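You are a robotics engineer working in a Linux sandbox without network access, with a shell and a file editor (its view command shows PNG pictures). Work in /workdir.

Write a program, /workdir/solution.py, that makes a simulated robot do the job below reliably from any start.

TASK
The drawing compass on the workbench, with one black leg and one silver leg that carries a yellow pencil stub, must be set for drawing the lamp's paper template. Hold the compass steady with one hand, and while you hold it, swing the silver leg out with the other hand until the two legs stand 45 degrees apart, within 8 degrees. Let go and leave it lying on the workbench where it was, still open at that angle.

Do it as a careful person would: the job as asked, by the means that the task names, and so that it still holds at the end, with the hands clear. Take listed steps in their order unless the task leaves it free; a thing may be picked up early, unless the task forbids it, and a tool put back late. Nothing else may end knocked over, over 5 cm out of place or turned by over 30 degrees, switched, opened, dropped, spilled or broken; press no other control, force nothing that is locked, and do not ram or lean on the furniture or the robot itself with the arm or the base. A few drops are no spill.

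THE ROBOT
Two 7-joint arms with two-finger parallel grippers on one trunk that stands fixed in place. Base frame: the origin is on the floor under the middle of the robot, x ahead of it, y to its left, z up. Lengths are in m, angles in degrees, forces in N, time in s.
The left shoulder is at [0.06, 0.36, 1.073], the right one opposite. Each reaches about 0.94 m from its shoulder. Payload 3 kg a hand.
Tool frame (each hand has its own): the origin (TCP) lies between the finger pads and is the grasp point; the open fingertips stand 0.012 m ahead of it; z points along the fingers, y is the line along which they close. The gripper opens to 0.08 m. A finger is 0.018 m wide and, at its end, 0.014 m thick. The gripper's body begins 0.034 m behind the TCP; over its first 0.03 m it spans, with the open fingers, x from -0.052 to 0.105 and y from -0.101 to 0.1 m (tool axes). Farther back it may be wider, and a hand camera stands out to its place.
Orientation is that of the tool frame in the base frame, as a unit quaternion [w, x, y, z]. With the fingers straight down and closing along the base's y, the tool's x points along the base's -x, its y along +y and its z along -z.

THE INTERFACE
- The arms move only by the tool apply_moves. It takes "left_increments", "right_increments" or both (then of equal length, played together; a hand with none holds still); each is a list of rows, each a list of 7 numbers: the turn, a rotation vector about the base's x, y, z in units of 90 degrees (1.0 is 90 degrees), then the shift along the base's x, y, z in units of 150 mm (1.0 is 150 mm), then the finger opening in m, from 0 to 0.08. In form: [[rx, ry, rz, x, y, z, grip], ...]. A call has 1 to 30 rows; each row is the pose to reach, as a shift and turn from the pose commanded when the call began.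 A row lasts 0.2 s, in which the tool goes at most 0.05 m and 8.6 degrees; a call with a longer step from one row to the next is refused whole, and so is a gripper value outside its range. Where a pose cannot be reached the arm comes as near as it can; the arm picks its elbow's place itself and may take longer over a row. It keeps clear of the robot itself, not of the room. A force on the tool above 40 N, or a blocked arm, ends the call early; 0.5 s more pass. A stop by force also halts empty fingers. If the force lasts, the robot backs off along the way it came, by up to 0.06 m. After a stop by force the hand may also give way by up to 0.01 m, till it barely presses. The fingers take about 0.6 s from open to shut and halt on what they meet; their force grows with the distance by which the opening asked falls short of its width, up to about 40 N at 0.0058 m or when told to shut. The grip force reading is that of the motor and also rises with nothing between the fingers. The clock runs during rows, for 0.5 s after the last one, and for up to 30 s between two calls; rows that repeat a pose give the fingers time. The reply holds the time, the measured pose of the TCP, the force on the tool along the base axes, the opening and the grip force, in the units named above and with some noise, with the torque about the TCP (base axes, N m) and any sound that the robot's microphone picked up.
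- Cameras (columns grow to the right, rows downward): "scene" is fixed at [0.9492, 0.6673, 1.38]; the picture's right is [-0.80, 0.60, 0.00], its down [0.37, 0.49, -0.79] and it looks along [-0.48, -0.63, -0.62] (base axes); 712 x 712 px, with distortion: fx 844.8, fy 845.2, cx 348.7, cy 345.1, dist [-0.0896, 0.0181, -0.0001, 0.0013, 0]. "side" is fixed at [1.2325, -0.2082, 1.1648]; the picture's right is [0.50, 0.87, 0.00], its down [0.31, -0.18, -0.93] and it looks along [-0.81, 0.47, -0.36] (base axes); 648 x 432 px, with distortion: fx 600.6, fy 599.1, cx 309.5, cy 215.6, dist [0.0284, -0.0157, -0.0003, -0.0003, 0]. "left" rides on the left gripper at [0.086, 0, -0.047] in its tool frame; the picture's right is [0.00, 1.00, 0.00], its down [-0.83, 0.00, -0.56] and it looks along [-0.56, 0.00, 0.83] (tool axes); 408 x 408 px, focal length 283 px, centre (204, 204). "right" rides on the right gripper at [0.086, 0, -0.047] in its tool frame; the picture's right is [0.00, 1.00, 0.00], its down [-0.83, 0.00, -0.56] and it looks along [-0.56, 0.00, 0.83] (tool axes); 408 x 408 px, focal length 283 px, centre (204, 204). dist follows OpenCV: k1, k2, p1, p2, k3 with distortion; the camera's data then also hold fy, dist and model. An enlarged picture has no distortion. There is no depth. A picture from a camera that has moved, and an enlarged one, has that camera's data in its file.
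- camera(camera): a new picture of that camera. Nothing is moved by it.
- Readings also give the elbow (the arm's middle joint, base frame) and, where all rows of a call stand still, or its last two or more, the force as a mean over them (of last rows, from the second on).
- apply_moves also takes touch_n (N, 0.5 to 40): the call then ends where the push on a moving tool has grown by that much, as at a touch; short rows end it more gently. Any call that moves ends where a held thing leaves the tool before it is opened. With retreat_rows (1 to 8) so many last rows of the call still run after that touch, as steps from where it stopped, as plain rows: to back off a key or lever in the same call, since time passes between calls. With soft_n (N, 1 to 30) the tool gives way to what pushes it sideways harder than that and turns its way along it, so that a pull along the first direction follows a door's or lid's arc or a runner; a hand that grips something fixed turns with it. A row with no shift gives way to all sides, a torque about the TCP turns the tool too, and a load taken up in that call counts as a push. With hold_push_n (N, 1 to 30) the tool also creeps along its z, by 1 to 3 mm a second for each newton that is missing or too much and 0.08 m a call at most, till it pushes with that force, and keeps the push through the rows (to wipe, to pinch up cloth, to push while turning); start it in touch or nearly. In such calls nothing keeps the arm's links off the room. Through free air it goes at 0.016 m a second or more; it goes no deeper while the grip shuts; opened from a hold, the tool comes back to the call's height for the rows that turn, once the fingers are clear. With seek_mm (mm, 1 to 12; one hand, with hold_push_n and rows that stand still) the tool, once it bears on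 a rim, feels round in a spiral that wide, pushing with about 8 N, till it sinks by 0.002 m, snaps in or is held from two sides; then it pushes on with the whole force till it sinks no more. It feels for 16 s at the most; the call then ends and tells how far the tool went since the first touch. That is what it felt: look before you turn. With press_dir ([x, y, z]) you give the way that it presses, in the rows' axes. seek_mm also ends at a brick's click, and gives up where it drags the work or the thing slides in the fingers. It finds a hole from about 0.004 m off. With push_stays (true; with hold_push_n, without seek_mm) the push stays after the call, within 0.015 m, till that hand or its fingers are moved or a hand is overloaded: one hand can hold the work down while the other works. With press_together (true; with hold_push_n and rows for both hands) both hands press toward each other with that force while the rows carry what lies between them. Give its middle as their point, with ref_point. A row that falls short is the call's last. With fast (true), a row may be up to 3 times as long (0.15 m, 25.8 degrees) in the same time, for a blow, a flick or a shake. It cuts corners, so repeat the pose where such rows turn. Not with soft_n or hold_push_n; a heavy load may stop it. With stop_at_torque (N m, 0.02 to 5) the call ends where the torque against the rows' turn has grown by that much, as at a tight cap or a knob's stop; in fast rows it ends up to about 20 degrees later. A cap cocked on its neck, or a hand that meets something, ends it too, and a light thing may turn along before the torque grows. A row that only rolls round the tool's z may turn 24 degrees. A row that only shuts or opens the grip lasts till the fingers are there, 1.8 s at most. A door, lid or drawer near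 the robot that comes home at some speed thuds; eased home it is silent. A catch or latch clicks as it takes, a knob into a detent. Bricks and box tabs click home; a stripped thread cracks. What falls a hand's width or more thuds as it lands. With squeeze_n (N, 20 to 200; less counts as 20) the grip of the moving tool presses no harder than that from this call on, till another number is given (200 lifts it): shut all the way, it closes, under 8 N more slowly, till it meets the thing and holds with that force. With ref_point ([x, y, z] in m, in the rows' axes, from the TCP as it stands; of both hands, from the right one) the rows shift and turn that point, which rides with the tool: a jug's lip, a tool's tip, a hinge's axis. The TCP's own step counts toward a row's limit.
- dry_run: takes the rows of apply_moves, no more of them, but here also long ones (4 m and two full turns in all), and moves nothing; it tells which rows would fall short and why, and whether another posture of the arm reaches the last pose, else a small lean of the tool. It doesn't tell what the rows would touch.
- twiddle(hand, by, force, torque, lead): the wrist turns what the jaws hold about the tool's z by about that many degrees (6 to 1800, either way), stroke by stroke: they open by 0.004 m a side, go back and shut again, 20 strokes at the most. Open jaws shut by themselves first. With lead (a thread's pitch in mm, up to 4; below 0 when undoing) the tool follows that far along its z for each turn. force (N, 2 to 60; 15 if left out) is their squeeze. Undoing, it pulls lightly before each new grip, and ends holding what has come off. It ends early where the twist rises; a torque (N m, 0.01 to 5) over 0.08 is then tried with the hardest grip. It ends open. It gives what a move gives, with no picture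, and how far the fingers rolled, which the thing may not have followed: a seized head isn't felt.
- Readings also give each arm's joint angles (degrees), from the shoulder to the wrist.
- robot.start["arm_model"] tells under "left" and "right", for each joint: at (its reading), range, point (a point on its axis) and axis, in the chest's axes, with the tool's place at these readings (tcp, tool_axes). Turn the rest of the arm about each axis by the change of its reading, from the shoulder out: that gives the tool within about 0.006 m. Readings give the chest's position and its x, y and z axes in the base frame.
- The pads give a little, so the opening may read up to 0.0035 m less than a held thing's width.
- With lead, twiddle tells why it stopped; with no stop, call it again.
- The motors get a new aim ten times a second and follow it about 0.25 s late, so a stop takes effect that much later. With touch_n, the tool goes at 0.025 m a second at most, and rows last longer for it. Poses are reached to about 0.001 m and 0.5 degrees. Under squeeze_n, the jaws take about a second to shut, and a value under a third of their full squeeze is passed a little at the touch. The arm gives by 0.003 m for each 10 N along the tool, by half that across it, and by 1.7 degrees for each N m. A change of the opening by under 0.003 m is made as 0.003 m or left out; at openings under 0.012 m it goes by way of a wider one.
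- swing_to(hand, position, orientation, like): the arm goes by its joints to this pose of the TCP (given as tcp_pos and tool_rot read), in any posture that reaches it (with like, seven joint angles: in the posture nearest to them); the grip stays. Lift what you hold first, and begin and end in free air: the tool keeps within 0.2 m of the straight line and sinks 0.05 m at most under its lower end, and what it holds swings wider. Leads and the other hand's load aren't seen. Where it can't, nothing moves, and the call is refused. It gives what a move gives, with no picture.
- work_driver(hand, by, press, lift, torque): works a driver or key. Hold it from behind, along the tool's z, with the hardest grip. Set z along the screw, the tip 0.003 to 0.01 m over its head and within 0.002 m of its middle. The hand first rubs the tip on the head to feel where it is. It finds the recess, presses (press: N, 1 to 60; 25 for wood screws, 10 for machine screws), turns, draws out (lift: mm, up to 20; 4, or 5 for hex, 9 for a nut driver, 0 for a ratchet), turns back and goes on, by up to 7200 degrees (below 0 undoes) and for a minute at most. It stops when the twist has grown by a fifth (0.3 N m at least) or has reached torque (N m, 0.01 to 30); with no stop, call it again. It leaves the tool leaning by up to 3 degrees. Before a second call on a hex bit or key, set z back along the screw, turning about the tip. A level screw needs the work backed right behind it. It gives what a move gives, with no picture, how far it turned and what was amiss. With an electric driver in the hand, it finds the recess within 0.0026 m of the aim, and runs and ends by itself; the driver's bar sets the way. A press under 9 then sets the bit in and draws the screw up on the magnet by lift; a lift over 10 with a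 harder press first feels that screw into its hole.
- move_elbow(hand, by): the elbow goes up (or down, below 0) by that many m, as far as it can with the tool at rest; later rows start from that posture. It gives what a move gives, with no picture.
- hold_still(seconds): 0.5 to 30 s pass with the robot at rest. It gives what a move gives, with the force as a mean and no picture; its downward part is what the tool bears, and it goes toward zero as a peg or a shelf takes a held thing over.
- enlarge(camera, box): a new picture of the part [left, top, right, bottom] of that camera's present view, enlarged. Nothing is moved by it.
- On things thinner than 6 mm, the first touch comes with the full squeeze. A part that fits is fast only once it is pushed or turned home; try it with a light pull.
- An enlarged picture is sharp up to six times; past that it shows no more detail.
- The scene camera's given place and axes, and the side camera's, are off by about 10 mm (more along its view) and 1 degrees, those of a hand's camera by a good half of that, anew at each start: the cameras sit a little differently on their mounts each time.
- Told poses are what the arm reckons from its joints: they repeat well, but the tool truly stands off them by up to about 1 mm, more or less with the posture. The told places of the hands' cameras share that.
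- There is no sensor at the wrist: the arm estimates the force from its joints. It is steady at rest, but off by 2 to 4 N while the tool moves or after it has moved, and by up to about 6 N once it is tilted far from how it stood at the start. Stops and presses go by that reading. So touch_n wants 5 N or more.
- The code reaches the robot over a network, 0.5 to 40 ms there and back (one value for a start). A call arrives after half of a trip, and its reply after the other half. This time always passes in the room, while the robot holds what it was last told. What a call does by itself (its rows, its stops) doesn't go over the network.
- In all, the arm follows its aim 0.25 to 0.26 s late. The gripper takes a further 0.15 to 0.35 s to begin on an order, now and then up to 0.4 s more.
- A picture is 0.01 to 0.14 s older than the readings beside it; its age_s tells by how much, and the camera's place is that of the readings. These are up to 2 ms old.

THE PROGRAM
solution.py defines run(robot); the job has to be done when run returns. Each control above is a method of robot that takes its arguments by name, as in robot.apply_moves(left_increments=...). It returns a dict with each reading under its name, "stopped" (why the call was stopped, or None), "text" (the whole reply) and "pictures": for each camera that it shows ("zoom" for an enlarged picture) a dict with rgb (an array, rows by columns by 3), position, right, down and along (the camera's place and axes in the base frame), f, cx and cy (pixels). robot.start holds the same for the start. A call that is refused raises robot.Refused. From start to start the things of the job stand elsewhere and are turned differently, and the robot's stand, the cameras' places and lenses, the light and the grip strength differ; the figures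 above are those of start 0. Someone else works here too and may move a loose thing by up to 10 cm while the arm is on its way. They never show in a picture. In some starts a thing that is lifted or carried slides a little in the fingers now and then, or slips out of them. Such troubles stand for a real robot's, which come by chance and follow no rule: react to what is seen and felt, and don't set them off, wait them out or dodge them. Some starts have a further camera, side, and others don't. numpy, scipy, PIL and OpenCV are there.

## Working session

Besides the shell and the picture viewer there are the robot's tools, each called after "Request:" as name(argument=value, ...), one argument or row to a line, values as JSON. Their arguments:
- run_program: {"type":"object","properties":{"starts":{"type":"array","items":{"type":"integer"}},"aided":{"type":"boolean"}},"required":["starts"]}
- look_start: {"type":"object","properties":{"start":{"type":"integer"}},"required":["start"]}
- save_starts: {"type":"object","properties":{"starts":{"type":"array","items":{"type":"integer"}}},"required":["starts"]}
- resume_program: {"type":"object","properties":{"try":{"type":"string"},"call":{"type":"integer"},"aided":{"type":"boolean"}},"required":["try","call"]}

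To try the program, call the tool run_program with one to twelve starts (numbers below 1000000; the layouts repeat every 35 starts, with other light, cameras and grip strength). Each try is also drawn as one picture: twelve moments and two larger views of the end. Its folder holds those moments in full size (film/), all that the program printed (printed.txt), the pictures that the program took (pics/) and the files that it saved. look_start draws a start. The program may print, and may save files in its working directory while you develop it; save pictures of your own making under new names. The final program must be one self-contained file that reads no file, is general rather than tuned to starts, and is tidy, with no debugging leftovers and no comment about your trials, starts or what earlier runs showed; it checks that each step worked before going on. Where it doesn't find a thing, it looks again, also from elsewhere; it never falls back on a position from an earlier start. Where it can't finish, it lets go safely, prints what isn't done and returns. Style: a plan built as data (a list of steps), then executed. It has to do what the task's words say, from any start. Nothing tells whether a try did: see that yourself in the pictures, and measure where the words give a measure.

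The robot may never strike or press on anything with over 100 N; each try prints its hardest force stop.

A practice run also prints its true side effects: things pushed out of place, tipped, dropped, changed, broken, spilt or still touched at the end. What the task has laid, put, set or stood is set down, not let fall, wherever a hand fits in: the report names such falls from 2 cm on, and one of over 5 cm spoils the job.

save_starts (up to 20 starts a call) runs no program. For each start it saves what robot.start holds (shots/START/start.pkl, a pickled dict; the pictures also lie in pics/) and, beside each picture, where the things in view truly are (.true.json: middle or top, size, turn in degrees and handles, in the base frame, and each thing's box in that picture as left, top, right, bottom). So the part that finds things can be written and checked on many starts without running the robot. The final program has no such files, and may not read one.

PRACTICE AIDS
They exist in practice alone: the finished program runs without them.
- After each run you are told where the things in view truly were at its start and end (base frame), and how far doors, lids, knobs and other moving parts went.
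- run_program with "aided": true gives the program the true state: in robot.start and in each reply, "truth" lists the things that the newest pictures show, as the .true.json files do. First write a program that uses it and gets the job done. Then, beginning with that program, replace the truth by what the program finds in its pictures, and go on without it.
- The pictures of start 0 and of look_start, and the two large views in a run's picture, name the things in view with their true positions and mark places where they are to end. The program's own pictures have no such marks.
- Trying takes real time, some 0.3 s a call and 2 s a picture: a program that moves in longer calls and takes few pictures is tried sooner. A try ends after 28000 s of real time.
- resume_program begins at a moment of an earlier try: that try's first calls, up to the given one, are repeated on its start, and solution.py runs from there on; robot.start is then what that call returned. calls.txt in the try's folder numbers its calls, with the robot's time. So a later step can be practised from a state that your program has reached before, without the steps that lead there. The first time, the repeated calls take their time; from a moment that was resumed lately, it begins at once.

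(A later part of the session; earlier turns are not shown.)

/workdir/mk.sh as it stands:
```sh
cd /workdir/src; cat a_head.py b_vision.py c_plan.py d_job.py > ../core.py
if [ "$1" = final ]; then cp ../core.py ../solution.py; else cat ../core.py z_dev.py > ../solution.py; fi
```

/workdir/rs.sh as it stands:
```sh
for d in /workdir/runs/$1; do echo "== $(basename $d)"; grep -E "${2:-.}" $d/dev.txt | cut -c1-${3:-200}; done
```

Request:
run_program(
  starts=[612,613,614,615,616,617,618,619,620,621,622,623],
  aided=false,
)

```text
start 612: the program ran to its end; ended at 140 s after 76 calls; force stops 0; side effects: none; picture: runs/033_start612/film.png
truly, at the start (base frame, m): drawing compass middle [0.692, -0.067, 0.786], turned -179.0 degrees; compass leg middle [0.677, -0.043, 0.786], turned to 12.0 degrees (shut 0.0, open 75.0); pencil middle [0.841, -0.535, 0.784], turned 4.0 degrees
truly, at the end (base frame, m): drawing compass middle [0.696, -0.061, 0.786], turned 179.0 degrees; compass leg middle [0.704, -0.006, 0.786], turned to 43.4 degrees (shut 0.0, open 75.0)
truly, parts that move: compass leg turns from 0 (shut) to 75 (open) degrees: 12 at the start, 12 to 43.4 on the way, 43.4 at the end
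Done: the compass lies in its place, open at 43 degrees.

start 613: the program ran to its end; ended at 139 s after 67 calls; force stops 0; side effects: none; picture: runs/033_start613/film.png
truly, at the start (base frame, m): drawing compass middle [0.763, -0.097, 0.786], turned 52.0 degrees; compass leg middle [0.791, -0.101, 0.786], turned to 12.0 degrees (shut 0.0, open 75.0)
truly, at the end (base frame, m): drawing compass middle [0.766, -0.093, 0.786], turned 52.0 degrees; compass leg middle [0.805, -0.134, 0.786], turned to 44.1 degrees (shut 0.0, open 75.0)
truly, parts that move: compass leg turns from 0 (shut) to 75 (open) degrees: 12 at the start, 11.9 to 44.1 on the way, 44.1 at the end
Done: the compass lies in its place, open at 44 degrees.

start 614: the program ran to its end; ended at 199 s after 105 calls; force stops 0; side effects: none; picture: runs/033_start614/film.png
truly, at the start (base frame, m): drawing compass middle [0.755, 0.136, 0.786], turned -49.0 degrees; compass leg middle [0.746, 0.109, 0.786], turned to 12.0 degrees (shut 0.0, open 75.0); teaspoon middle [0.93, -0.115, 0.787], turned -8.0 degrees
truly, at the end (base frame, m): drawing compass middle [0.756, 0.138, 0.786], turned -48.0 degrees; compass leg middle [0.708, 0.107, 0.786], turned to 44.4 degrees (shut 0.0, open 75.0)
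truly, parts that move: compass leg turns from 0 (shut) to 75 (open) degrees: 12 at the start, 12 to 44.4 on the way, 44.4 at the end
Setback: the hold on the stem gives too much.
Done: the compass lies in its place, open at 45 degrees.

start 615: the program ran to its end; ended at 144 s after 67 calls; force stops 0; side effects: none; picture: runs/033_start615/film.png
truly, at the start (base frame, m): drawing compass middle [0.806, -0.132, 0.786], turned -166.0 degrees; compass leg middle [0.786, -0.112, 0.786], turned to 12.0 degrees (shut 0.0, open 75.0)
truly, at the end (base frame, m): drawing compass middle [0.811, -0.132, 0.786], turned -163.0 degrees; compass leg middle [0.806, -0.071, 0.786], turned to 49.3 degrees (shut 0.0, open 75.0)
truly, parts that move: compass leg turns from 0 (shut) to 75 (open) degrees: 12 at the start, 12 to 49.3 on the way, 49.3 at the end
Done: the compass lies in its place, open at 50 degrees.

start 616: the program ran to its end; ended at 138 s after 67 calls; force stops 0; side effects: none; picture: runs/033_start616/film.png
truly, at the start (base frame, m): drawing compass middle [0.706, 0.167, 0.786], turned -141.0 degrees; compass leg middle [0.679, 0.177, 0.786], turned to 12.0 degrees (shut 0.0, open 75.0)
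truly, at the end (base frame, m): drawing compass middle [0.709, 0.168, 0.786], turned -141.0 degrees; compass leg middle [0.682, 0.219, 0.786], turned to 46.1 degrees (shut 0.0, open 75.0)
truly, parts that move: compass leg turns from 0 (shut) to 75 (open) degrees: 12 at the start, 12 to 46.1 on the way, 46.1 at the end
Done: the compass lies in its place, open at 46 degrees.

start 617: the program ran to its end; ended at 126 s after 61 calls; force stops 0; side effects: none; picture: runs/033_start617/film.png
truly, at the start (base frame, m): drawing compass middle [0.709, -0.177, 0.786], turned -47.0 degrees; compass leg middle [0.702, -0.204, 0.786], turned to 12.0 degrees (shut 0.0, open 75.0)
truly, at the end (base frame, m): drawing compass middle [0.711, -0.177, 0.786], turned -47.0 degrees; compass leg middle [0.663, -0.209, 0.786], turned to 45.7 degrees (shut 0.0, open 75.0)
truly, parts that move: compass leg turns from 0 (shut) to 75 (open) degrees: 12 at the start, 12 to 45.7 on the way, 45.7 at the end
Done: the compass lies in its place, open at 46 degrees.

start 618: the program ran to its end; ended at 137 s after 65 calls; force stops 0; side effects: none; picture: runs/033_start618/film.png
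truly, at the start (base frame, m): drawing compass middle [0.756, -0.08, 0.786], turned 100.0 degrees; compass leg middle [0.777, -0.062, 0.786], turned to 12.0 degrees (shut 0.0, open 75.0)
truly, at the end (base frame, m): drawing compass middle [0.757, -0.078, 0.786], turned 100.0 degrees; compass leg middle [0.814, -0.078, 0.786], turned to 45.7 degrees (shut 0.0, open 75.0)
truly, parts that move: compass leg turns from 0 (shut) to 75 (open) degrees: 12 at the start, 11.9 to 45.7 on the way, 45.7 at the end; kitchen scale tare button slides from 0 (shut) to 2 (open) mm: -0 at the start, -0 to -0 on the way, -0 at the end
Done: the compass lies in its place, open at 46 degrees.

start 619: the program ran to its end; ended at 135 s after 65 calls; force stops 0; side effects: none; picture: runs/033_start619/film.png
truly, at the start (base frame, m): drawing compass middle [0.853, 0.01, 0.786], turned -55.0 degrees; compass leg middle [0.841, -0.016, 0.786], turned to 12.0 degrees (shut 0.0, open 75.0)
truly, at the end (base frame, m): drawing compass middle [0.852, 0.012, 0.786], turned -55.0 degrees; compass leg middle [0.8, -0.012, 0.786], turned to 45.5 degrees (shut 0.0, open 75.0)
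truly, parts that move: compass leg turns from 0 (shut) to 75 (open) degrees: 12 at the start, 12 to 45.5 on the way, 45.5 at the end
Done: the compass lies in its place, open at 46 degrees.

start 620: the program ran to its end; ended at 224 s after 109 calls; force stops 0; side effects: none; picture: runs/033_start620/film.png
truly, at the start (base frame, m): drawing compass middle [0.819, -0.004, 0.786], turned 145.0 degrees; compass leg middle [0.82, 0.025, 0.786], turned to 12.0 degrees (shut 0.0, open 75.0)
truly, at the end (base frame, m): drawing compass middle [0.817, 0.001, 0.786], turned 155.0 degrees; compass leg middle [0.85, 0.048, 0.786], turned to 45.9 degrees (shut 0.0, open 75.0)
truly, parts that move: compass leg turns from 0 (shut) to 75 (open) degrees: 12 at the start, 12 to 45.9 on the way, 45.9 at the end
Setback: the hold on the stem gives too much.
Done: the compass lies in its place, open at 45 degrees.

start 621: the program ran to its end; ended at 134 s after 65 calls; force stops 0; side effects: none; picture: runs/033_start621/film.png
truly, at the start (base frame, m): drawing compass middle [0.672, 0.113, 0.786], turned 50.0 degrees; compass leg middle [0.7, 0.108, 0.786], turned to 12.0 degrees (shut 0.0, open 75.0)
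truly, at the end (base frame, m): drawing compass middle [0.676, 0.117, 0.786], turned 45.0 degrees; compass leg middle [0.71, 0.072, 0.786], turned to 43.6 degrees (shut 0.0, open 75.0)
truly, parts that move: compass leg turns from 0 (shut) to 75 (open) degrees: 12 at the start, 11.8 to 43.6 on the way, 43.6 at the end
Done: the compass lies in its place, open at 44 degrees.

start 622: the program ran to its end; ended at 213 s after 105 calls; force stops 0; side effects: none; picture: runs/033_start622/film.png
truly, at the start (base frame, m): drawing compass middle [0.708, -0.095, 0.786], turned -169.0 degrees; compass leg middle [0.689, -0.074, 0.786], turned to 12.0 degrees (shut 0.0, open 75.0); pipe lamp body middle [0.958, 0.31, 0.836], turned -114.0 degrees; small powder cup middle [0.973, 0.178, 0.796], turned -90.0 degrees
truly, at the end (base frame, m): drawing compass middle [0.706, -0.093, 0.786], turned -171.0 degrees; compass leg middle [0.703, -0.038, 0.786], turned to 42.1 degrees (shut 0.0, open 75.0)
truly, parts that move: compass leg turns from 0 (shut) to 75 (open) degrees: 12 at the start, 11.8 to 42.1 on the way, 42.1 at the end; kitchen scale tare button slides from 0 (shut) to 2 (open) mm: -0 at the start, -0 to -0 on the way, -0 at the end
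Setback: a move ended early (stopped in row 7 (right hand): the held thing left the tool; the commanded pose is now the measured one).
Done: the compass lies in its place, open at 43 degrees.

start 623: the program ran to its end; ended at 138 s after 65 calls; force stops 0; side effects: none; picture: runs/033_start623/film.png
truly, at the start (base frame, m): drawing compass middle [0.761, 0.091, 0.786], turned 17.0 degrees; compass leg middle [0.783, 0.072, 0.786], turned to 12.0 degrees (shut 0.0, open 75.0)
truly, at the end (base frame, m): drawing compass middle [0.759, 0.094, 0.786], turned 17.0 degrees; compass leg middle [0.766, 0.036, 0.786], turned to 46.3 degrees (shut 0.0, open 75.0)
truly, parts that move: compass leg turns from 0 (shut) to 75 (open) degrees: 12 at the start, 12 to 46.4 on the way, 46.3 at the end
Done: the compass lies in its place, open at 46 degrees.
```

Request:
run_program(
  starts=[624,625,626,627,628,629,630,631,632,633,634,635],
  aided=false,
)

```text
start 624: the program ran to its end; ended at 122 s after 61 calls; force stops 0; side effects: none; picture: runs/034_start624/film.png
truly, at the start (base frame, m): drawing compass middle [0.777, -0.017, 0.786], turned -97.0 degrees; compass leg middle [0.751, -0.029, 0.786], turned to 12.0 degrees (shut 0.0, open 75.0); teaspoon middle [0.93, -0.115, 0.787], turned -8.0 degrees
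truly, at the end (base frame, m): drawing compass middle [0.777, -0.018, 0.786], turned -98.0 degrees; compass leg middle [0.721, 0.001, 0.786], turned to 46.8 degrees (shut 0.0, open 75.0)
truly, parts that move: compass leg turns from 0 (shut) to 75 (open) degrees: 12 at the start, 12 to 46.8 on the way, 46.8 at the end
Done: the compass lies in its place, open at 47 degrees.

start 625: the program ran to its end; ended at 123 s after 65 calls; force stops 0; side effects: none; picture: runs/034_start625/film.png
truly, at the start (base frame, m): drawing compass middle [0.707, 0.182, 0.786], turned 77.0 degrees; compass leg middle [0.734, 0.191, 0.786], turned to 12.0 degrees (shut 0.0, open 75.0)
truly, at the end (base frame, m): drawing compass middle [0.707, 0.181, 0.786], turned 76.0 degrees; compass leg middle [0.759, 0.16, 0.786], turned to 43.9 degrees (shut 0.0, open 75.0)
truly, parts that move: compass leg turns from 0 (shut) to 75 (open) degrees: 12 at the start, 11.7 to 43.9 on the way, 43.9 at the end
Done: the compass lies in its place, open at 44 degrees.

start 626: the program ran to its end; ended at 156 s after 75 calls; force stops 0; side effects: none; picture: runs/034_start626/film.png
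truly, at the start (base frame, m): drawing compass middle [0.793, -0.079, 0.786], turned 75.0 degrees; compass leg middle [0.821, -0.071, 0.786], turned to 12.0 degrees (shut 0.0, open 75.0)
truly, at the end (base frame, m): drawing compass middle [0.795, -0.076, 0.786], turned 74.0 degrees; compass leg middle [0.846, -0.1, 0.786], turned to 44.2 degrees (shut 0.0, open 75.0)
truly, parts that move: compass leg turns from 0 (shut) to 75 (open) degrees: 12 at the start, 12 to 44.2 on the way, 44.2 at the end
Done: the compass lies in its place, open at 45 degrees.

start 627: the program ran to its end; ended at 126 s after 65 calls; force stops 0; side effects: none; picture: runs/034_start627/film.png
truly, at the start (base frame, m): drawing compass middle [0.778, -0.148, 0.786], turned -100.0 degrees; compass leg middle [0.751, -0.158, 0.786], turned to 12.0 degrees (shut 0.0, open 75.0); pencil middle [0.836, -0.535, 0.784], turned 4.0 degrees
truly, at the end (base frame, m): drawing compass middle [0.781, -0.148, 0.786], turned -98.0 degrees; compass leg middle [0.725, -0.127, 0.786], turned to 48.0 degrees (shut 0.0, open 75.0)
truly, parts that move: compass leg turns from 0 (shut) to 75 (open) degrees: 12 at the start, 12 to 48.5 on the way, 48 at the end
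Done: the compass lies in its place, open at 48 degrees.

start 628: the program ran to its end; ended at 126 s after 65 calls; force stops 0; side effects: none; picture: runs/034_start628/film.png
truly, at the start (base frame, m): drawing compass middle [0.79, 0.087, 0.786], turned -46.0 degrees; compass leg middle [0.783, 0.059, 0.786], turned to 12.0 degrees (shut 0.0, open 75.0)
truly, at the end (base frame, m): drawing compass middle [0.793, 0.088, 0.786], turned -46.0 degrees; compass leg middle [0.746, 0.055, 0.786], turned to 45.3 degrees (shut 0.0, open 75.0)
truly, parts that move: compass leg turns from 0 (shut) to 75 (open) degrees: 12 at the start, 12 to 45.3 on the way, 45.3 at the end
Done: the compass lies in its place, open at 46 degrees.

start 629: the program ran to its end; ended at 130 s after 67 calls; force stops 0; side effects: none; picture: runs/034_start629/film.png
truly, at the start (base frame, m): drawing compass middle [0.727, 0.151, 0.786], turned -176.0 degrees; compass leg middle [0.71, 0.174, 0.786], turned to 12.0 degrees (shut 0.0, open 75.0)
truly, at the end (base frame, m): drawing compass middle [0.731, 0.15, 0.786], turned -172.0 degrees; compass leg middle [0.736, 0.21, 0.786], turned to 48.6 degrees (shut 0.0, open 75.0)
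truly, parts that move: compass leg turns from 0 (shut) to 75 (open) degrees: 12 at the start, 12 to 48.8 on the way, 48.6 at the end
Done: the compass lies in its place, open at 49 degrees.

start 630: the program ran to its end; ended at 138 s after 67 calls; force stops 0; side effects: none; picture: runs/034_start630/film.png
truly, at the start (base frame, m): drawing compass middle [0.766, 0.197, 0.786], turned -155.0 degrees; compass leg middle [0.743, 0.213, 0.786], turned to 12.0 degrees (shut 0.0, open 75.0)
truly, at the end (base frame, m): drawing compass middle [0.771, 0.2, 0.786], turned -155.0 degrees; compass leg middle [0.756, 0.256, 0.786], turned to 45.9 degrees (shut 0.0, open 75.0)
truly, parts that move: compass leg turns from 0 (shut) to 75 (open) degrees: 12 at the start, 12 to 45.9 on the way, 45.9 at the end
Done: the compass lies in its place, open at 46 degrees.

start 631: the program ran to its end; ended at 129 s after 65 calls; force stops 0; side effects: none; picture: runs/034_start631/film.png
truly, at the start (base frame, m): drawing compass middle [0.833, 0.11, 0.786], turned -62.0 degrees; compass leg middle [0.819, 0.086, 0.786], turned to 12.0 degrees (shut 0.0, open 75.0); teaspoon middle [0.93, -0.115, 0.787], turned -8.0 degrees; paper sheet middle [0.955, -0.35, 0.78], its own corners [[0.847, -0.204, 0.78], [0.853, -0.5, 0.78], [1.062, -0.497, 0.78], [1.057, -0.2, 0.78]], 100% lying open
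truly, at the end (base frame, m): drawing compass middle [0.834, 0.114, 0.786], turned -60.0 degrees; compass leg middle [0.778, 0.095, 0.786], turned to 46.9 degrees (shut 0.0, open 75.0)
truly, parts that move: compass leg turns from 0 (shut) to 75 (open) degrees: 12 at the start, 12 to 46.9 on the way, 46.9 at the end
Done: the compass lies in its place, open at 47 degrees.

start 632: the program ran to its end; ended at 120 s after 61 calls; force stops 0; side effects: none; picture: runs/034_start632/film.png
truly, at the start (base frame, m): drawing compass middle [0.696, -0.003, 0.786], turned -73.0 degrees; compass leg middle [0.677, -0.025, 0.786], turned to 12.0 degrees (shut 0.0, open 75.0); pencil middle [0.8, -0.535, 0.784], turned 4.0 degrees; paper sheet middle [0.955, -0.35, 0.78], its own corners [[0.847, -0.203, 0.78], [0.853, -0.5, 0.78], [1.063, -0.497, 0.78], [1.057, -0.2, 0.78]], 100% lying open; teaspoon middle [0.93, -0.115, 0.787], turned -8.0 degrees
truly, at the end (base frame, m): drawing compass middle [0.698, -0.006, 0.786], turned -72.0 degrees; compass leg middle [0.64, -0.013, 0.786], turned to 46.9 degrees (shut 0.0, open 75.0)
truly, parts that move: compass leg turns from 0 (shut) to 75 (open) degrees: 12 at the start, 12 to 47.2 on the way, 46.9 at the end
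Done: the compass lies in its place, open at 47 degrees.

start 633: the program ran to its end; ended at 202 s after 96 calls; force stops 0; side effects: none; picture: runs/034_start633/film.png
truly, at the start (base frame, m): drawing compass middle [0.855, -0.02, 0.786], turned -103.0 degrees; compass leg middle [0.828, -0.029, 0.784], turned to 12.0 degrees (shut 0.0, open 75.0)
truly, at the end (base frame, m): drawing compass middle [0.88, -0.018, 0.786], turned -101.0 degrees; compass leg middle [0.825, 0.003, 0.784], turned to 47.1 degrees (shut 0.0, open 75.0)
truly, parts that move: compass leg turns from 0 (shut) to 75 (open) degrees: 12 at the start, 12 to 47.2 on the way, 47.1 at the end
Done: the compass lies in its place, open at 47 degrees.

start 634: the program ran to its end; ended at 168 s after 88 calls; force stops 0; side effects: none; picture: runs/034_start634/film.png
truly, at the start (base frame, m): drawing compass middle [0.858, 0.051, 0.786], turned -84.0 degrees; compass leg middle [0.836, 0.033, 0.786], turned to 12.0 degrees (shut 0.0, open 75.0)
truly, at the end (base frame, m): drawing compass middle [0.859, 0.05, 0.786], turned -84.0 degrees; compass leg middle [0.802, 0.053, 0.786], turned to 44.8 degrees (shut 0.0, open 75.0)
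truly, parts that move: compass leg turns from 0 (shut) to 75 (open) degrees: 12 at the start, 12 to 44.8 on the way, 44.8 at the end
Done: the compass lies in its place, open at 45 degrees.

start 635: the program ran to its end; ended at 116 s after 63 calls; force stops 0; side effects: none; picture: runs/034_start635/film.png
truly, at the start (base frame, m): drawing compass middle [0.678, 0.147, 0.786], turned -52.0 degrees; compass leg middle [0.668, 0.121, 0.786], turned to 12.0 degrees (shut 0.0, open 75.0)
truly, at the end (base frame, m): drawing compass middle [0.685, 0.147, 0.786], turned -52.0 degrees; compass leg middle [0.637, 0.12, 0.786], turned to 43.0 degrees (shut 0.0, open 75.0)
truly, parts that move: compass leg turns from 0 (shut) to 75 (open) degrees: 12 at the start, 11.6 to 43 on the way, 43 at the end
Done: the compass lies in its place, open at 44 degrees.
```

```bash
cd /workdir && sh mk.sh
```

```text
(no output)
```

Request:
run_program(
  starts=[604,614,620,622,612],
  aided=true,
)

```text
start 604: the program ran to its end; ended at 787 s after 415 calls; force stops 0; side effects: none; picture: runs/035_start604/film.png
truly, at the start (base frame, m): drawing compass middle [0.872, 0.078, 0.786], turned -39.0 degrees; compass leg middle [0.869, 0.049, 0.786], turned to 12.0 degrees (shut 0.0, open 75.0)
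truly, at the end (base frame, m): drawing compass middle [0.802, -0.004, 0.786], turned -92.0 degrees; compass leg middle [0.768, -0.014, 0.786], turned to 20.4 degrees (shut 0.0, open 75.0)
truly, parts that move: compass leg turns from 0 (shut) to 75 (open) degrees: 12 at the start, 12 to 20.4 on the way, 20.4 at the end
Setback: the hold on the stem gives too much.
Setback: the hold on the stem gives too much.
Setback: the hold on the stem gives too much.
Setback: the hold on the stem gives too much.
Setback: the hold on the stem gives too much.
Setback: the hold on the stem gives too much.
Setback: the hold on the stem gives too much.
Setback: the hold on the stem gives too much.
Setback: the hold on the stem gives too much.
Setback: the hold on the stem gives too much.
Not done: the compass isn't opened to 45 degrees.
cpu 94

start 614: the program ran to its end; ended at 118 s after 65 calls; force stops 0; side effects: none; picture: runs/035_start614/film.png
truly, at the start (base frame, m): drawing compass middle [0.755, 0.136, 0.786], turned -49.0 degrees; compass leg middle [0.746, 0.109, 0.786], turned to 12.0 degrees (shut 0.0, open 75.0); teaspoon middle [0.93, -0.115, 0.787], turned -8.0 degrees
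truly, at the end (base frame, m): drawing compass middle [0.759, 0.137, 0.786], turned -48.0 degrees; compass leg middle [0.709, 0.106, 0.786], turned to 46.6 degrees (shut 0.0, open 75.0)
truly, parts that move: compass leg turns from 0 (shut) to 75 (open) degrees: 12 at the start, 12 to 46.6 on the way, 46.6 at the end
Done: the compass lies in its place, open at 48 degrees.
cpu 25

start 620: the program ran to its end; ended at 137 s after 69 calls; force stops 0; side effects: none; picture: runs/035_start620/film.png
truly, at the start (base frame, m): drawing compass middle [0.819, -0.004, 0.786], turned 145.0 degrees; compass leg middle [0.82, 0.025, 0.786], turned to 12.0 degrees (shut 0.0, open 75.0)
truly, at the end (base frame, m): drawing compass middle [0.818, -0.001, 0.786], turned 156.0 degrees; compass leg middle [0.853, 0.048, 0.786], turned to 48.5 degrees (shut 0.0, open 75.0)
truly, parts that move: compass leg turns from 0 (shut) to 75 (open) degrees: 12 at the start, 12 to 48.5 on the way, 48.5 at the end
Done: the compass lies in its place, open at 48 degrees.
cpu 25

start 622: the program ran to its end; ended at 131 s after 69 calls; force stops 0; side effects: none; picture: runs/035_start622/film.png
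truly, at the start (base frame, m): drawing compass middle [0.708, -0.095, 0.786], turned -169.0 degrees; compass leg middle [0.689, -0.074, 0.786], turned to 12.0 degrees (shut 0.0, open 75.0); pipe lamp body middle [0.958, 0.31, 0.836], turned -114.0 degrees; small powder cup middle [0.973, 0.178, 0.796], turned -90.0 degrees
truly, at the end (base frame, m): drawing compass middle [0.706, -0.093, 0.786], turned -166.0 degrees; compass leg middle [0.703, -0.033, 0.786], turned to 47.9 degrees (shut 0.0, open 75.0)
truly, parts that move: compass leg turns from 0 (shut) to 75 (open) degrees: 12 at the start, 12 to 47.9 on the way, 47.9 at the end; kitchen scale tare button slides from 0 (shut) to 2 (open) mm: -0 at the start, -0 to -0 on the way, -0 at the end
Done: the compass lies in its place, open at 49 degrees.
cpu 25

start 612: the program ran to its end; ended at 130 s after 76 calls; force stops 0; side effects: none; picture: runs/035_start612/film.png
truly, at the start (base frame, m): drawing compass middle [0.692, -0.067, 0.786], turned -179.0 degrees; compass leg middle [0.677, -0.043, 0.786], turned to 12.0 degrees (shut 0.0, open 75.0); pencil middle [0.841, -0.535, 0.784], turned 4.0 degrees
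truly, at the end (base frame, m): drawing compass middle [0.696, -0.064, 0.786], turned -179.0 degrees; compass leg middle [0.704, -0.007, 0.786], turned to 45.3 degrees (shut 0.0, open 75.0)
truly, parts that move: compass leg turns from 0 (shut) to 75 (open) degrees: 12 at the start, 11.8 to 45.3 on the way, 45.3 at the end
Done: the compass lies in its place, open at 45 degrees.
cpu 26
```

```bash
cd /workdir && sh mk.sh final && cmp solution.py solution_final.py && sh rs.sh '035_*' 'dry:|lead|Setback|take|stopped|^survey' 190 | grep -v '^plan' | cut -c1-175; echo; sh rs.sh '031_start4[6]*' 'lead|take' 175 | grep -v '^plan'
```

```text
== 035_start604
survey (0.878 0.073 322 13) err [7.6, -0.0, 1.7, 0.7, 1.2] edge 0.67 0.0 inside 0.196 things 10550 t 38.6
  take l:body:out14 t=55.3 w=0.0054,0.0244 g=27.8,0.0 Mz=-0.04,0.01 true=(0.877 0.074 -39 12) err=[-4.3, -0.4, 0.6, -0.1, -0.2]
  take r:leg:out19 t=77.8 w=0.0054,0.0062 g=28.6,28.3 Mz=0.01,-0.31 true=(0.819 0.069 -88 12) err=[-0.4, -2.6, 0.6, 1.3, -0.2]
    lead 23.8 t=80.0 w=0.0066,0.0066 g=28.0,27.4 Mz=-0.39,0.6 true=(0.811 0.073 -94 12) err=[2.3, 7.7, 0.6, 7.3, 11.7]
    lead 35.8 t=82.2 w=0.0084,0.0086 g=27.9,28.1 Mz=-0.45,0.63 true=(0.805 0.076 -100 12) err=[4.2, 17.8, 0.6, 13.3, 23.6]
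    lead 13.9 t=84.3 w=0.0056,0.006 g=28.3,28.3 Mz=-0.14,-0.11 true=(0.817 0.069 -89 12) err=[-0.3, -1.6, 0.6, 2.3, 1.6]
Setback: the hold on the stem gives too much.
survey (0.823 0.064 272 12) err [5.6, 4.8, 2.2, -0.3, 0.2] edge 0.642 0.0 inside 0.169 things 10147 t 118.5
  take l:body:out19 t=135.4 w=0.0054,0.024 g=27.8,0.1 Mz=-0.15,0.07 true=(0.818 0.060 -88 12) err=[-5.8, 0.6, 0.5, 0.3, 0.7]
  take r:leg:out14 t=152.0 w=0.0054,0.006 g=28.1,27.5 Mz=0.02,-0.14 true=(0.818 0.060 -88 12) err=[1.4, -2.2, 0.5, 0.9, -0.2]
    lead 23.9 t=154.2 w=0.0064,0.0068 g=27.9,28.3 Mz=-0.49,0.61 true=(0.810 0.063 -94 12) err=[3.1, 8.3, 0.5, 6.9, 11.7]
    lead 35.2 t=156.3 w=0.008,0.0086 g=27.9,28.1 Mz=-0.5,0.56 true=(0.804 0.066 -100 12) err=[5.2, 17.0, 0.5, 12.9, 22.9]
    lead 15.7 t=158.5 w=0.0056,0.006 g=28.0,28.3 Mz=-0.15,0.13 true=(0.815 0.059 -90 12) err=[1.5, -1.2, 0.5, 2.9, 3.3]
Setback: the hold on the stem gives too much.
survey (0.822 0.055 272 13) err [5.5, 3.9, 2.6, -0.2, 0.1] edge 0.642 0.0 inside 0.169 things 10121 t 194.3
  take l:body:out19 t=211.5 w=0.0054,0.024 g=27.2,0.1 Mz=-0.01,-0.05 true=(0.818 0.054 -88 12) err=[-3.4, 0.1, 0.5, 0.3, 0.4]
  take r:leg:out14 t=227.9 w=0.0054,0.006 g=28.0,28.6 Mz=0.04,0.02 true=(0.818 0.054 -88 12) err=[1.0, -2.2, 0.5, 1.1, -0.3]
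    lead 24.0 t=230.1 w=0.0064,0.0068 g=28.3,27.6 Mz=-0.59,0.54 true=(0.810 0.057 -94 12) err=[2.7, 8.3, 0.5, 7.1, 11.7]
    lead 35.3 t=232.3 w=0.008,0.0084 g=28.3,27.5 Mz=-0.53,0.5 true=(0.804 0.060 -100 12) err=[4.8, 17.0, 0.5, 13.1, 22.9]
    lead 15.8 t=234.5 w=0.0054,0.006 g=28.2,27.8 Mz=-0.24,0.12 true=(0.815 0.053 -90 12) err=[1.1, -1.1, 0.5, 3.1, 3.3]
Setback: the hold on the stem gives too much.
survey (0.822 0.049 272 13) err [5.2, 5.2, 1.8, -0.0, 0.2] edge 0.645 0.0 inside 0.166 things 10297 t 269.9
  take l:body:out19 t=286.9 w=0.0054,0.024 g=27.9,0.1 Mz=0.0,0.11 true=(0.817 0.046 -88 12) err=[-6.0, 0.8, 0.5, 0.5, 0.6]
  take r:leg:out14 t=303.1 w=0.0054,0.006 g=28.0,28.0 Mz=0.02,-0.08 true=(0.817 0.047 -88 13) err=[2.1, -2.5, 0.5, 0.9, -0.5]
    lead 24.1 t=305.2 w=0.0062,0.0068 g=28.2,27.7 Mz=-0.57,0.6 true=(0.809 0.050 -94 13) err=[3.8, 8.1, 0.5, 6.9, 11.5]
    lead 34.5 t=307.4 w=0.008,0.008 g=28.3,28.1 Mz=-0.56,0.59 true=(0.803 0.052 -100 13) err=[5.2, 15.0, 0.5, 12.9, 21.8]
    lead 15.9 t=309.6 w=0.0056,0.006 g=27.9,28.1 Mz=-0.33,0.03 true=(0.814 0.045 -90 13) err=[1.2, -1.4, 0.5, 2.9, 3.1]
Setback: the hold on the stem gives too much.
survey (0.821 0.041 272 13) err [5.5, 4.1, 2.3, -0.1, 0.1] edge 0.644 0.0 inside 0.166 things 10600 t 343.9
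  take l:body:out14 t=360.7 w=0.0054,0.0238 g=27.7,0.2 Mz=0.08,0.05 true=(0.817 0.039 -88 13) err=[-5.2, -0.2, 0.7, 0.3, 1.3]
  take r:leg:out19 t=379.1 w=0.0054,0.006 g=28.2,27.9 Mz=0.01,-0.11 true=(0.801 0.036 -88 13) err=[0.9, -3.0, 0.7, 0.8, -0.1]
    lead 24.5 t=381.3 w=0.0066,0.0066 g=28.2,28.3 Mz=-0.48,0.51 true=(0.793 0.039 -95 13) err=[2.7, 7.5, 0.7, 7.8, 11.8]
    lead 36.5 t=383.5 w=0.0084,0.0086 g=28.2,27.4 Mz=-0.53,0.52 true=(0.786 0.043 -101 13) err=[5.6, 17.9, 0.7, 13.8, 23.7]
    lead 14.6 t=385.6 w=0.0054,0.006 g=27.7,28.0 Mz=-0.21,-0.01 true=(0.799 0.036 -89 13) err=[1.0, -2.0, 0.7, 1.8, 1.7]
Setback: the hold on the stem gives too much.
survey (0.804 0.030 271 13) err [6.4, 5.0, 1.6, -0.7, 0.2] edge 0.627 -0.05 inside 0.166 things 10169 t 419.9
  take l:body:out14 t=436.2 w=0.0054,0.024 g=28.0,0.0 Mz=0.02,0.08 true=(0.800 0.032 -88 13) err=[-1.4, 0.3, 0.6, -0.3, 1.1]
  take r:leg:out19 t=452.8 w=0.0054,0.006 g=27.6,28.0 Mz=-0.06,-0.11 true=(0.800 0.032 -88 13) err=[2.2, -2.5, 0.6, 0.8, -0.4]
    lead 24.5 t=455.0 w=0.0066,0.0064 g=28.1,28.0 Mz=-0.66,0.64 true=(0.792 0.034 -94 13) err=[3.0, 8.0, 0.6, 6.8, 11.5]
    lead 36.5 t=457.2 w=0.008,0.0082 g=28.1,28.1 Mz=-0.54,0.56 true=(0.789 0.037 -98 15) err=[5.8, 17.0, 0.6, 10.8, 21.2]
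    lead 16.4 t=459.3 w=0.0052,0.0058 g=28.0,28.0 Mz=0.04,0.07 true=(0.799 0.032 -88 15) err=[2.2, -1.5, 0.6, 0.8, 1.0]
Setback: the hold on the stem gives too much.
survey (0.811 0.026 271 16) err [6.1, 4.3, 2.3, -0.3, 0.2] edge 0.636 -0.03 inside 0.163 things 10497 t 494.4
  take l:body:out14 t=511.8 w=0.0052,0.0238 g=27.1,0.0 Mz=-0.02,-0.06 true=(0.806 0.021 -90 15) err=[-7.4, 0.1, 0.6, 1.1, 0.8]
  take r:leg:out19 t=528.3 w=0.0052,0.006 g=28.2,28.1 Mz=-0.06,-0.29 true=(0.807 0.021 -89 16) err=[1.1, -3.1, 0.6, 0.7, -0.8]
    lead 27.1 t=530.5 w=0.0062,0.0066 g=27.7,28.0 Mz=-0.44,0.57 true=(0.799 0.024 -96 16) err=[3.1, 7.5, 0.6, 7.7, 11.2]
    lead 38.4 t=532.7 w=0.0076,0.0084 g=28.1,28.2 Mz=-0.48,0.56 true=(0.793 0.028 -101 16) err=[6.8, 16.5, 0.6, 12.7, 22.4]
    lead 47.1 t=534.9 w=0.0094,0.009 g=28.2,28.0 Mz=-0.43,0.59 true=(0.786 0.032 -108 16) err=[8.3, 20.5, 0.6, 19.7, 31.0]
    lead 20.0 t=537.2 w=0.0056,0.006 g=27.6,28.0 Mz=-0.16,-0.02 true=(0.802 0.021 -92 16) err=[1.2, -1.0, 0.6, 3.7, 3.8]
Setback: the hold on the stem gives too much.
survey (0.811 0.015 270 16) err [5.4, 4.4, 1.8, -0.5, 0.2] edge 0.636 0.0 inside 0.162 things 10670 t 572.9
  take l:body:out19 t=590.4 w=0.0056,0.0238 g=27.8,0.1 Mz=-0.04,0.04 true=(0.807 0.014 -89 16) err=[-3.7, -0.2, 0.6, -0.1, 0.6]
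  take r:leg:out14 t=606.8 w=0.0056,0.006 g=27.9,28.1 Mz=-0.04,-0.18 true=(0.806 0.014 -89 16) err=[0.8, -2.1, 0.6, 0.5, -0.3]
    lead 27.9 t=609.0 w=0.0068,0.0064 g=28.2,28.5 Mz=-0.57,0.46 true=(0.799 0.017 -96 16) err=[3.0, 7.5, 0.6, 7.5, 11.6]
    lead 39.9 t=611.2 w=0.0084,0.0084 g=27.9,27.9 Mz=-0.71,0.54 true=(0.795 0.020 -100 18) err=[6.2, 16.6, 0.6, 11.5, 21.6]
    lead 18.8 t=613.3 w=0.0056,0.006 g=27.5,27.4 Mz=-0.09,-0.1 true=(0.806 0.014 -89 18) err=[0.8, -2.1, 0.6, 0.5, 0.5]
Setback: the hold on the stem gives too much.
survey (0.810 0.009 270 19) err [6.0, 4.9, 1.9, -0.7, 0.3] edge 0.633 -0.03 inside 0.163 things 10175 t 649.6
  take l:body:out14 t=666.7 w=0.0056,0.0238 g=27.6,0.1 Mz=-0.1,0.02 true=(0.805 0.005 -90 18) err=[-5.3, -0.2, 0.5, -0.7, -1.0]
  take r:leg:out19 t=683.1 w=0.0056,0.006 g=27.7,28.0 Mz=0.14,-0.32 true=(0.805 0.005 -90 19) err=[1.1, -3.2, 0.5, 0.6, -0.8]
    lead 30.0 t=685.3 w=0.0064,0.0062 g=28.2,27.6 Mz=-0.49,0.48 true=(0.798 0.009 -96 19) err=[3.7, 7.4, 0.5, 6.6, 11.1]
    lead 40.5 t=687.5 w=0.008,0.0076 g=27.9,28.1 Mz=-0.58,0.4 true=(0.791 0.013 -102 19) err=[6.7, 14.5, 0.5, 12.6, 21.5]
    lead 50.0 t=689.7 w=0.0098,0.0084 g=27.8,27.8 Mz=-0.67,0.48 true=(0.786 0.017 -107 20) err=[9.9, 20.2, 0.5, 17.6, 29.9]
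    lead 23.0 t=692.0 w=0.0056,0.0058 g=28.2,28.2 Mz=-0.23,-0.12 true=(0.801 0.006 -92 20) err=[1.2, -1.2, 0.5, 2.6, 2.8]
Setback: the hold on the stem gives too much.
survey (0.809 -0.000 269 20) err [6.0, 4.7, 1.4, -0.6, 0.3] edge 0.637 0.0 inside 0.157 things 9796 t 728.1
  take l:body:out19 t=745.6 w=0.0052,0.0238 g=28.0,0.0 Mz=0.16,-0.01 true=(0.802 -0.004 -92 20) err=[-6.6, 0.4, 0.5, 0.2, -1.1]
  take r:leg:out14 t=761.8 w=0.0052,0.006 g=28.1,28.4 Mz=0.1,-0.12 true=(0.803 -0.004 -91 20) err=[0.9, -2.8, 0.5, 0.4, -0.2]
    lead 31.9 t=764.0 w=0.0062,0.0068 g=27.8,28.3 Mz=-0.29,0.52 true=(0.795 -0.001 -98 20) err=[3.6, 8.0, 0.5, 7.4, 11.7]
    lead 43.2 t=766.2 w=0.0078,0.0084 g=28.5,28.5 Mz=-0.41,0.63 true=(0.790 0.003 -104 20) err=[6.8, 15.9, 0.5, 13.4, 22.9]
    lead 23.7 t=768.3 w=0.0054,0.006 g=28.0,28.1 Mz=-0.19,0.12 true=(0.799 -0.004 -94 20) err=[1.0, -1.7, 0.5, 3.4, 3.3]
Setback: the hold on the stem gives too much.
== 035_start612
survey (0.695 -0.064 181 12) err [-2.8, -2.7, 0.9, -0.2, -0.2] edge 0.633 0.0 inside 0.068 things 9730 t 38.0
   dry: right hand would fall short: row 18, 19 (row 18: joint 7 at its end (1 is at the shoulder); short by 0.006 m and 65.0 degrees; another posture of the arm reaches the l
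   dry: right hand would fall short: row 18, 19 (row 18: joint 7 at its end (1 is at the shoulder); short by 0.006 m and 64.0 degrees; another posture of the arm reaches the l
   dry: right hand would fall short: row 18, 19 (row 18: joint 7 at its end (1 is at the shoulder); short by 0.006 m and 58.0 degrees; another posture of the arm reaches the l
   dry: right hand would fall short: row 18, 19 (row 18: joint 7 at its end (1 is at the shoulder); short by 0.006 m and 55.0 degrees; another posture of the arm reaches the l
   dry: right hand would fall short: row 18, 19 (row 18: joint 7 at its end (1 is at the shoulder); short by 0.006 m and 58.0 degrees; another posture of the arm reaches the l
   dry: right hand would fall short: row 18, 19, 20 (row 18: joint 7 at its end (1 is at the shoulder); short by 0.006 m and 66.0 degrees; another posture of the arm reaches t
   dry: right hand would fall short: row 18, 19, 20 (row 18: joint 7 at its end (1 is at the shoulder); short by 0.006 m and 57.0 degrees; another posture of the arm reaches t
   dry: right hand would fall short: row 18, 19, 20 (row 18: joint 7 at its end (1 is at the shoulder); short by 0.006 m and 53.0 degrees; another posture of the arm reaches t
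   dry: right hand would fall short: row 18, 19, 20 (row 18: joint 7 at its end (1 is at the shoulder); short by 0.006 m and 58.0 degrees; another posture of the arm reaches t
   dry: right hand would fall short: row 18, 19, 20, 21 (row 18: joint 7 at its end (1 is at the shoulder); short by 0.006 m and 67.0 degrees; another posture of the arm reach
  take r:body:out8 t=58.6 w=0.0236,0.0049 g=0.1,36.1 Mz=-0.11,-0.01 true=(0.693 -0.066 -179 12) err=[-0.7, 0.3, 0.7, 0.3, -1.0]
  take l:leg:out19 t=78.2 w=0.0061,0.0049 g=35.8,36.1 Mz=-0.01,0.21 true=(0.674 -0.064 151 12) err=[-1.1, 0.4, 0.7, 0.2, -0.1]
    lead 23.7 t=80.4 w=0.0065,0.0053 g=35.9,35.9 Mz=0.65,-0.61 true=(0.679 -0.062 147 16) err=[0.9, 9.3, 0.7, 4.2, 7.7]
    lead 32.4 t=82.6 w=0.0065,0.0053 g=36.5,36.0 Mz=0.57,-0.58 true=(0.679 -0.063 147 24) err=[2.6, 10.0, 0.7, 4.2, 8.3]
    lead 40.4 t=84.7 w=0.0065,0.0053 g=35.8,35.6 Mz=0.65,-0.53 true=(0.679 -0.063 147 32) err=[3.9, 9.9, 0.7, 4.2, 8.0]
    lead 48.4 t=86.9 w=0.0065,0.0053 g=35.4,36.4 Mz=0.61,-0.7 true=(0.677 -0.064 148 41) err=[4.6, 9.0, 0.7, 3.2, 7.5]
    lead 52.4 t=89.0 w=0.0065,0.0053 g=36.0,36.1 Mz=0.72,-0.57 true=(0.677 -0.064 148 45) err=[5.2, 8.7, 0.7, 3.2, 7.2]
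    lead 45.0 t=91.2 w=0.0057,0.0049 g=36.0,36.0 Mz=-0.13,-0.1 true=(0.675 -0.064 151 45) err=[-0.2, 0.9, 0.7, 0.2, -0.3]
survey (0.699 -0.061 180 45) err [-3.2, -2.4, 0.8, -0.8, -0.3] edge 0.634 0.0 inside 0.082 things 9970 t 130.1
== 035_start614
survey (0.757 0.137 312 13) err [1.0, 1.5, -1.5, 0.8, 1.1] edge 0.583 -0.05 inside 0.161 things 8181 t 37.4
  take l:body:out14 t=52.6 w=0.0053,0.024 g=34.0,0.0 Mz=0.05,0.1 true=(0.758 0.136 -48 12) err=[-2.8, -0.1, 0.2, -0.2, 0.8]
  take r:leg:out19 t=71.9 w=0.0053,0.006 g=33.7,33.9 Mz=0.01,-0.07 true=(0.757 0.134 -68 13) err=[-1.0, -0.6, 0.2, 0.4, -0.1]
    lead 24.5 t=74.1 w=0.0055,0.0062 g=33.9,33.6 Mz=-0.4,0.49 true=(0.757 0.136 -70 20) err=[-0.1, 6.0, 0.2, 2.4, 4.7]
    lead 32.5 t=76.2 w=0.0055,0.0062 g=33.6,33.8 Mz=-0.38,0.58 true=(0.757 0.136 -70 28) err=[1.0, 6.0, 0.2, 2.4, 4.8]
    lead 40.5 t=78.3 w=0.0055,0.0062 g=34.0,34.1 Mz=-0.34,0.47 true=(0.757 0.136 -70 36) err=[2.2, 5.8, 0.2, 2.4, 4.5]
    lead 48.5 t=80.5 w=0.0055,0.0062 g=33.8,33.9 Mz=-0.41,0.3 true=(0.757 0.136 -70 44) err=[3.3, 5.5, 0.2, 2.4, 4.5]
    lead 50.9 t=82.6 w=0.0055,0.0062 g=33.7,33.7 Mz=-0.4,0.44 true=(0.757 0.136 -69 46) err=[3.7, 5.3, 0.2, 1.4, 4.4]
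    lead 45.0 t=84.7 w=0.0053,0.006 g=33.8,33.8 Mz=0.06,-0.35 true=(0.758 0.134 -67 47) err=[-1.9, -0.2, 0.2, -0.6, -1.6]
survey (0.761 0.137 313 48) err [1.4, 1.0, -1.4, 0.5, 1.1] edge 0.584 -0.03 inside 0.146 things 8337 t 118.1
== 035_start620
survey (0.817 0.000 146 13) err [3.5, -2.9, 1.1, 1.3, 0.6] edge 0.632 0.03 inside 0.197 things 8766 t 38.8
  take l:leg:out19 t=55.1 w=0.0058,0.08 g=28.9,0.1 Mz=0.26,-0.06 true=(0.820 -0.003 146 12) err=[-0.1, -0.4, 0.2, 0.1, -0.6]
  take r:body:out14 t=78.8 w=0.0058,0.0056 g=28.7,29.4 Mz=0.04,-0.06 true=(0.716 -0.020 136 12) err=[0.4, -0.6, 0.2, 1.6, -0.2]
    lead 23.8 t=81.0 w=0.0064,0.0072 g=29.0,29.2 Mz=0.61,-0.66 true=(0.724 -0.016 129 12) err=[0.7, 9.9, 0.2, 8.6, 11.7]
    lead 35.8 t=83.2 w=0.0074,0.0079 g=29.0,29.0 Mz=0.52,-0.72 true=(0.727 -0.017 127 18) err=[3.5, 18.7, 0.2, 10.6, 17.4]
    lead 43.8 t=85.3 w=0.0072,0.008 g=28.8,29.0 Mz=0.71,-0.63 true=(0.726 -0.017 127 27) err=[5.2, 18.0, 0.2, 10.6, 17.2]
    lead 51.8 t=87.5 w=0.0071,0.008 g=29.0,29.1 Mz=0.45,-0.58 true=(0.726 -0.018 127 35) err=[8.3, 17.1, 0.2, 10.6, 16.7]
    lead 59.8 t=89.6 w=0.007,0.0079 g=29.2,28.5 Mz=0.62,-0.61 true=(0.725 -0.017 127 44) err=[9.1, 16.3, 0.2, 10.6, 16.0]
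    lead 63.9 t=91.8 w=0.0068,0.0078 g=29.3,29.0 Mz=0.51,-0.67 true=(0.724 -0.017 128 48) err=[10.5, 15.7, 0.2, 9.6, 15.4]
    lead 45.4 t=94.0 w=0.0058,0.0055 g=28.4,29.2 Mz=0.01,0.06 true=(0.713 -0.021 138 48) err=[-1.8, -1.2, 0.2, -0.4, -3.1]
survey (0.822 0.002 157 48) err [-2.7, -4.6, -0.2, 0.7, -0.3] edge 0.641 -0.1 inside 0.208 things 8942 t 136.7
== 035_start622
survey (0.707 -0.093 191 12) err [1.6, -2.2, -1.7, 0.2, 0.2] edge 0.579 0.0 inside 0.132 things 9944 t 37.4
  take l:leg:out19 t=54.1 w=0.006,0.0801 g=29.6,0.1 Mz=-0.08,-0.03 true=(0.708 -0.095 -169 12) err=[0.6, -0.8, 0.2, 0.5, -0.2]
  take r:body:out14 t=76.7 w=0.0057,0.0054 g=30.2,30.0 Mz=0.0,-0.19 true=(0.708 -0.094 151 12) err=[-0.8, 0.3, 0.2, 0.4, -0.2]
    lead 23.8 t=78.9 w=0.0066,0.0069 g=30.3,29.7 Mz=0.5,-0.76 true=(0.714 -0.089 144 12) err=[0.1, 10.1, 0.2, 7.4, 11.7]
    lead 35.8 t=81.0 w=0.0072,0.0072 g=29.8,29.8 Mz=0.52,-0.73 true=(0.716 -0.091 143 20) err=[3.2, 16.6, 0.2, 8.4, 15.6]
    lead 43.8 t=83.2 w=0.0069,0.0072 g=30.2,29.9 Mz=0.5,-0.69 true=(0.716 -0.091 143 28) err=[5.5, 16.6, 0.2, 8.4, 15.4]
    lead 51.8 t=85.3 w=0.0069,0.0072 g=30.3,30.3 Mz=0.56,-0.61 true=(0.715 -0.091 143 37) err=[7.0, 15.7, 0.2, 8.4, 14.8]
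    lead 59.8 t=87.5 w=0.0066,0.0072 g=30.5,30.2 Mz=0.48,-0.57 true=(0.715 -0.091 143 46) err=[9.2, 15.0, 0.2, 8.4, 14.2]
    lead 61.7 t=89.7 w=0.0066,0.0072 g=29.9,29.9 Mz=0.29,-0.59 true=(0.715 -0.091 143 48) err=[9.7, 14.8, 0.2, 8.4, 13.8]
    lead 45.0 t=91.8 w=0.0057,0.0054 g=30.0,29.8 Mz=-0.17,0.13 true=(0.705 -0.095 153 48) err=[-3.0, 0.3, 0.2, -1.6, -2.9]
survey (0.703 -0.091 194 49) err [2.3, -1.9, -0.8, -0.1, 0.7] edge 0.58 0.0 inside 0.135 things 10210 t 130.6

== 031_start461
  take l:leg:out19 t=59.9 w=0.0059,0.0241 g=29.2,0.0 Mz=0.0,0.0 true=(0.784 0.172 157 12) err=[0.6, -1.2, 0.5, -0.2, -0.6]
  take r:body:out14 t=86.2 w=0.0059,0.0056 g=29.5,29.0 Mz=-0.07,-0.23 true=(0.643 0.131 137 12) err=[-0.5, 0.4, 0.5, 1.2, -0.3]
    lead 23.7 t=88.3 w=0.0063,0.0073 g=28.8,28.6 Mz=0.61,-0.52 true=(0.651 0.135 130 12) err=[-0.3, 10.8, 0.5, 8.2, 11.5]
    lead 35.7 t=90.5 w=0.0073,0.008 g=29.0,29.3 Mz=0.79,-0.51 true=(0.654 0.134 128 19) err=[3.3, 18.9, 0.5, 10.2, 16.8]
    lead 43.7 t=92.6 w=0.007,0.008 g=28.9,28.8 Mz=0.7,-0.47 true=(0.653 0.134 128 27) err=[5.0, 18.1, 0.5, 10.2, 16.6]
    lead 51.7 t=94.8 w=0.007,0.008 g=29.0,28.6 Mz=0.66,-0.41 true=(0.653 0.134 128 36) err=[7.3, 17.9, 0.5, 10.2, 15.9]
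    lead 59.7 t=96.9 w=0.0066,0.008 g=29.1,29.3 Mz=0.6,-0.42 true=(0.652 0.134 128 45) err=[8.9, 16.5, 0.5, 10.2, 15.1]
    lead 63.3 t=99.0 w=0.0063,0.008 g=28.4,29.1 Mz=0.41,-0.44 true=(0.652 0.135 128 50) err=[8.5, 14.7, 0.5, 10.2, 13.8]
    lead 45.0 t=101.2 w=0.0059,0.0053 g=29.1,28.4 Mz=-0.3,0.2 true=(0.640 0.130 139 50) err=[-2.0, -0.8, 0.5, -0.8, -4.5]
== 031_start463
  take r:body:out8c5 t=60.8 w=0.0234,0.0047 g=0.1,41.3 Mz=-0.02,0.26 true=(0.821 -0.017 99 12) err=[-0.7, 0.4, -0.2, -0.2, -0.1]
  take r:body:out14 t=106.3 w=0.0234,0.0052 g=0.0,41.4 Mz=0.05,0.27 true=(0.803 -0.015 98 12) err=[-1.9, -0.4, -0.0, 0.7, -0.3]
  take l:leg:out19 t=127.4 w=0.006,0.0052 g=41.1,41.1 Mz=0.01,0.26 true=(0.723 -0.015 129 12) err=[-0.1, 1.1, -0.0, -0.2, 0.5]
    lead 24.0 t=129.6 w=0.0062,0.0055 g=40.9,41.8 Mz=0.67,-0.22 true=(0.725 -0.016 127 18) err=[1.4, 8.9, -0.0, 1.8, 6.1]
    lead 32.3 t=131.7 w=0.0062,0.0055 g=40.9,41.1 Mz=0.58,0.08 true=(0.725 -0.016 127 26) err=[2.5, 9.5, -0.0, 1.8, 6.3]
    lead 40.3 t=133.8 w=0.0062,0.0055 g=41.3,40.9 Mz=0.54,-0.09 true=(0.725 -0.016 127 34) err=[3.8, 9.3, -0.0, 1.8, 5.8]
    lead 48.3 t=136.0 w=0.0062,0.0055 g=40.7,41.2 Mz=0.55,-0.02 true=(0.724 -0.016 127 43) err=[4.4, 8.2, -0.0, 1.8, 5.7]
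    lead 51.6 t=138.1 w=0.0062,0.0052 g=40.8,41.0 Mz=0.5,-0.11 true=(0.724 -0.016 127 46) err=[4.8, 8.0, -0.0, 1.8, 5.3]
    lead 46.3 t=140.3 w=0.006,0.0052 g=41.3,41.3 Mz=-0.2,0.3 true=(0.723 -0.016 129 46) err=[0.7, 0.5, -0.0, -0.2, -0.1]
```

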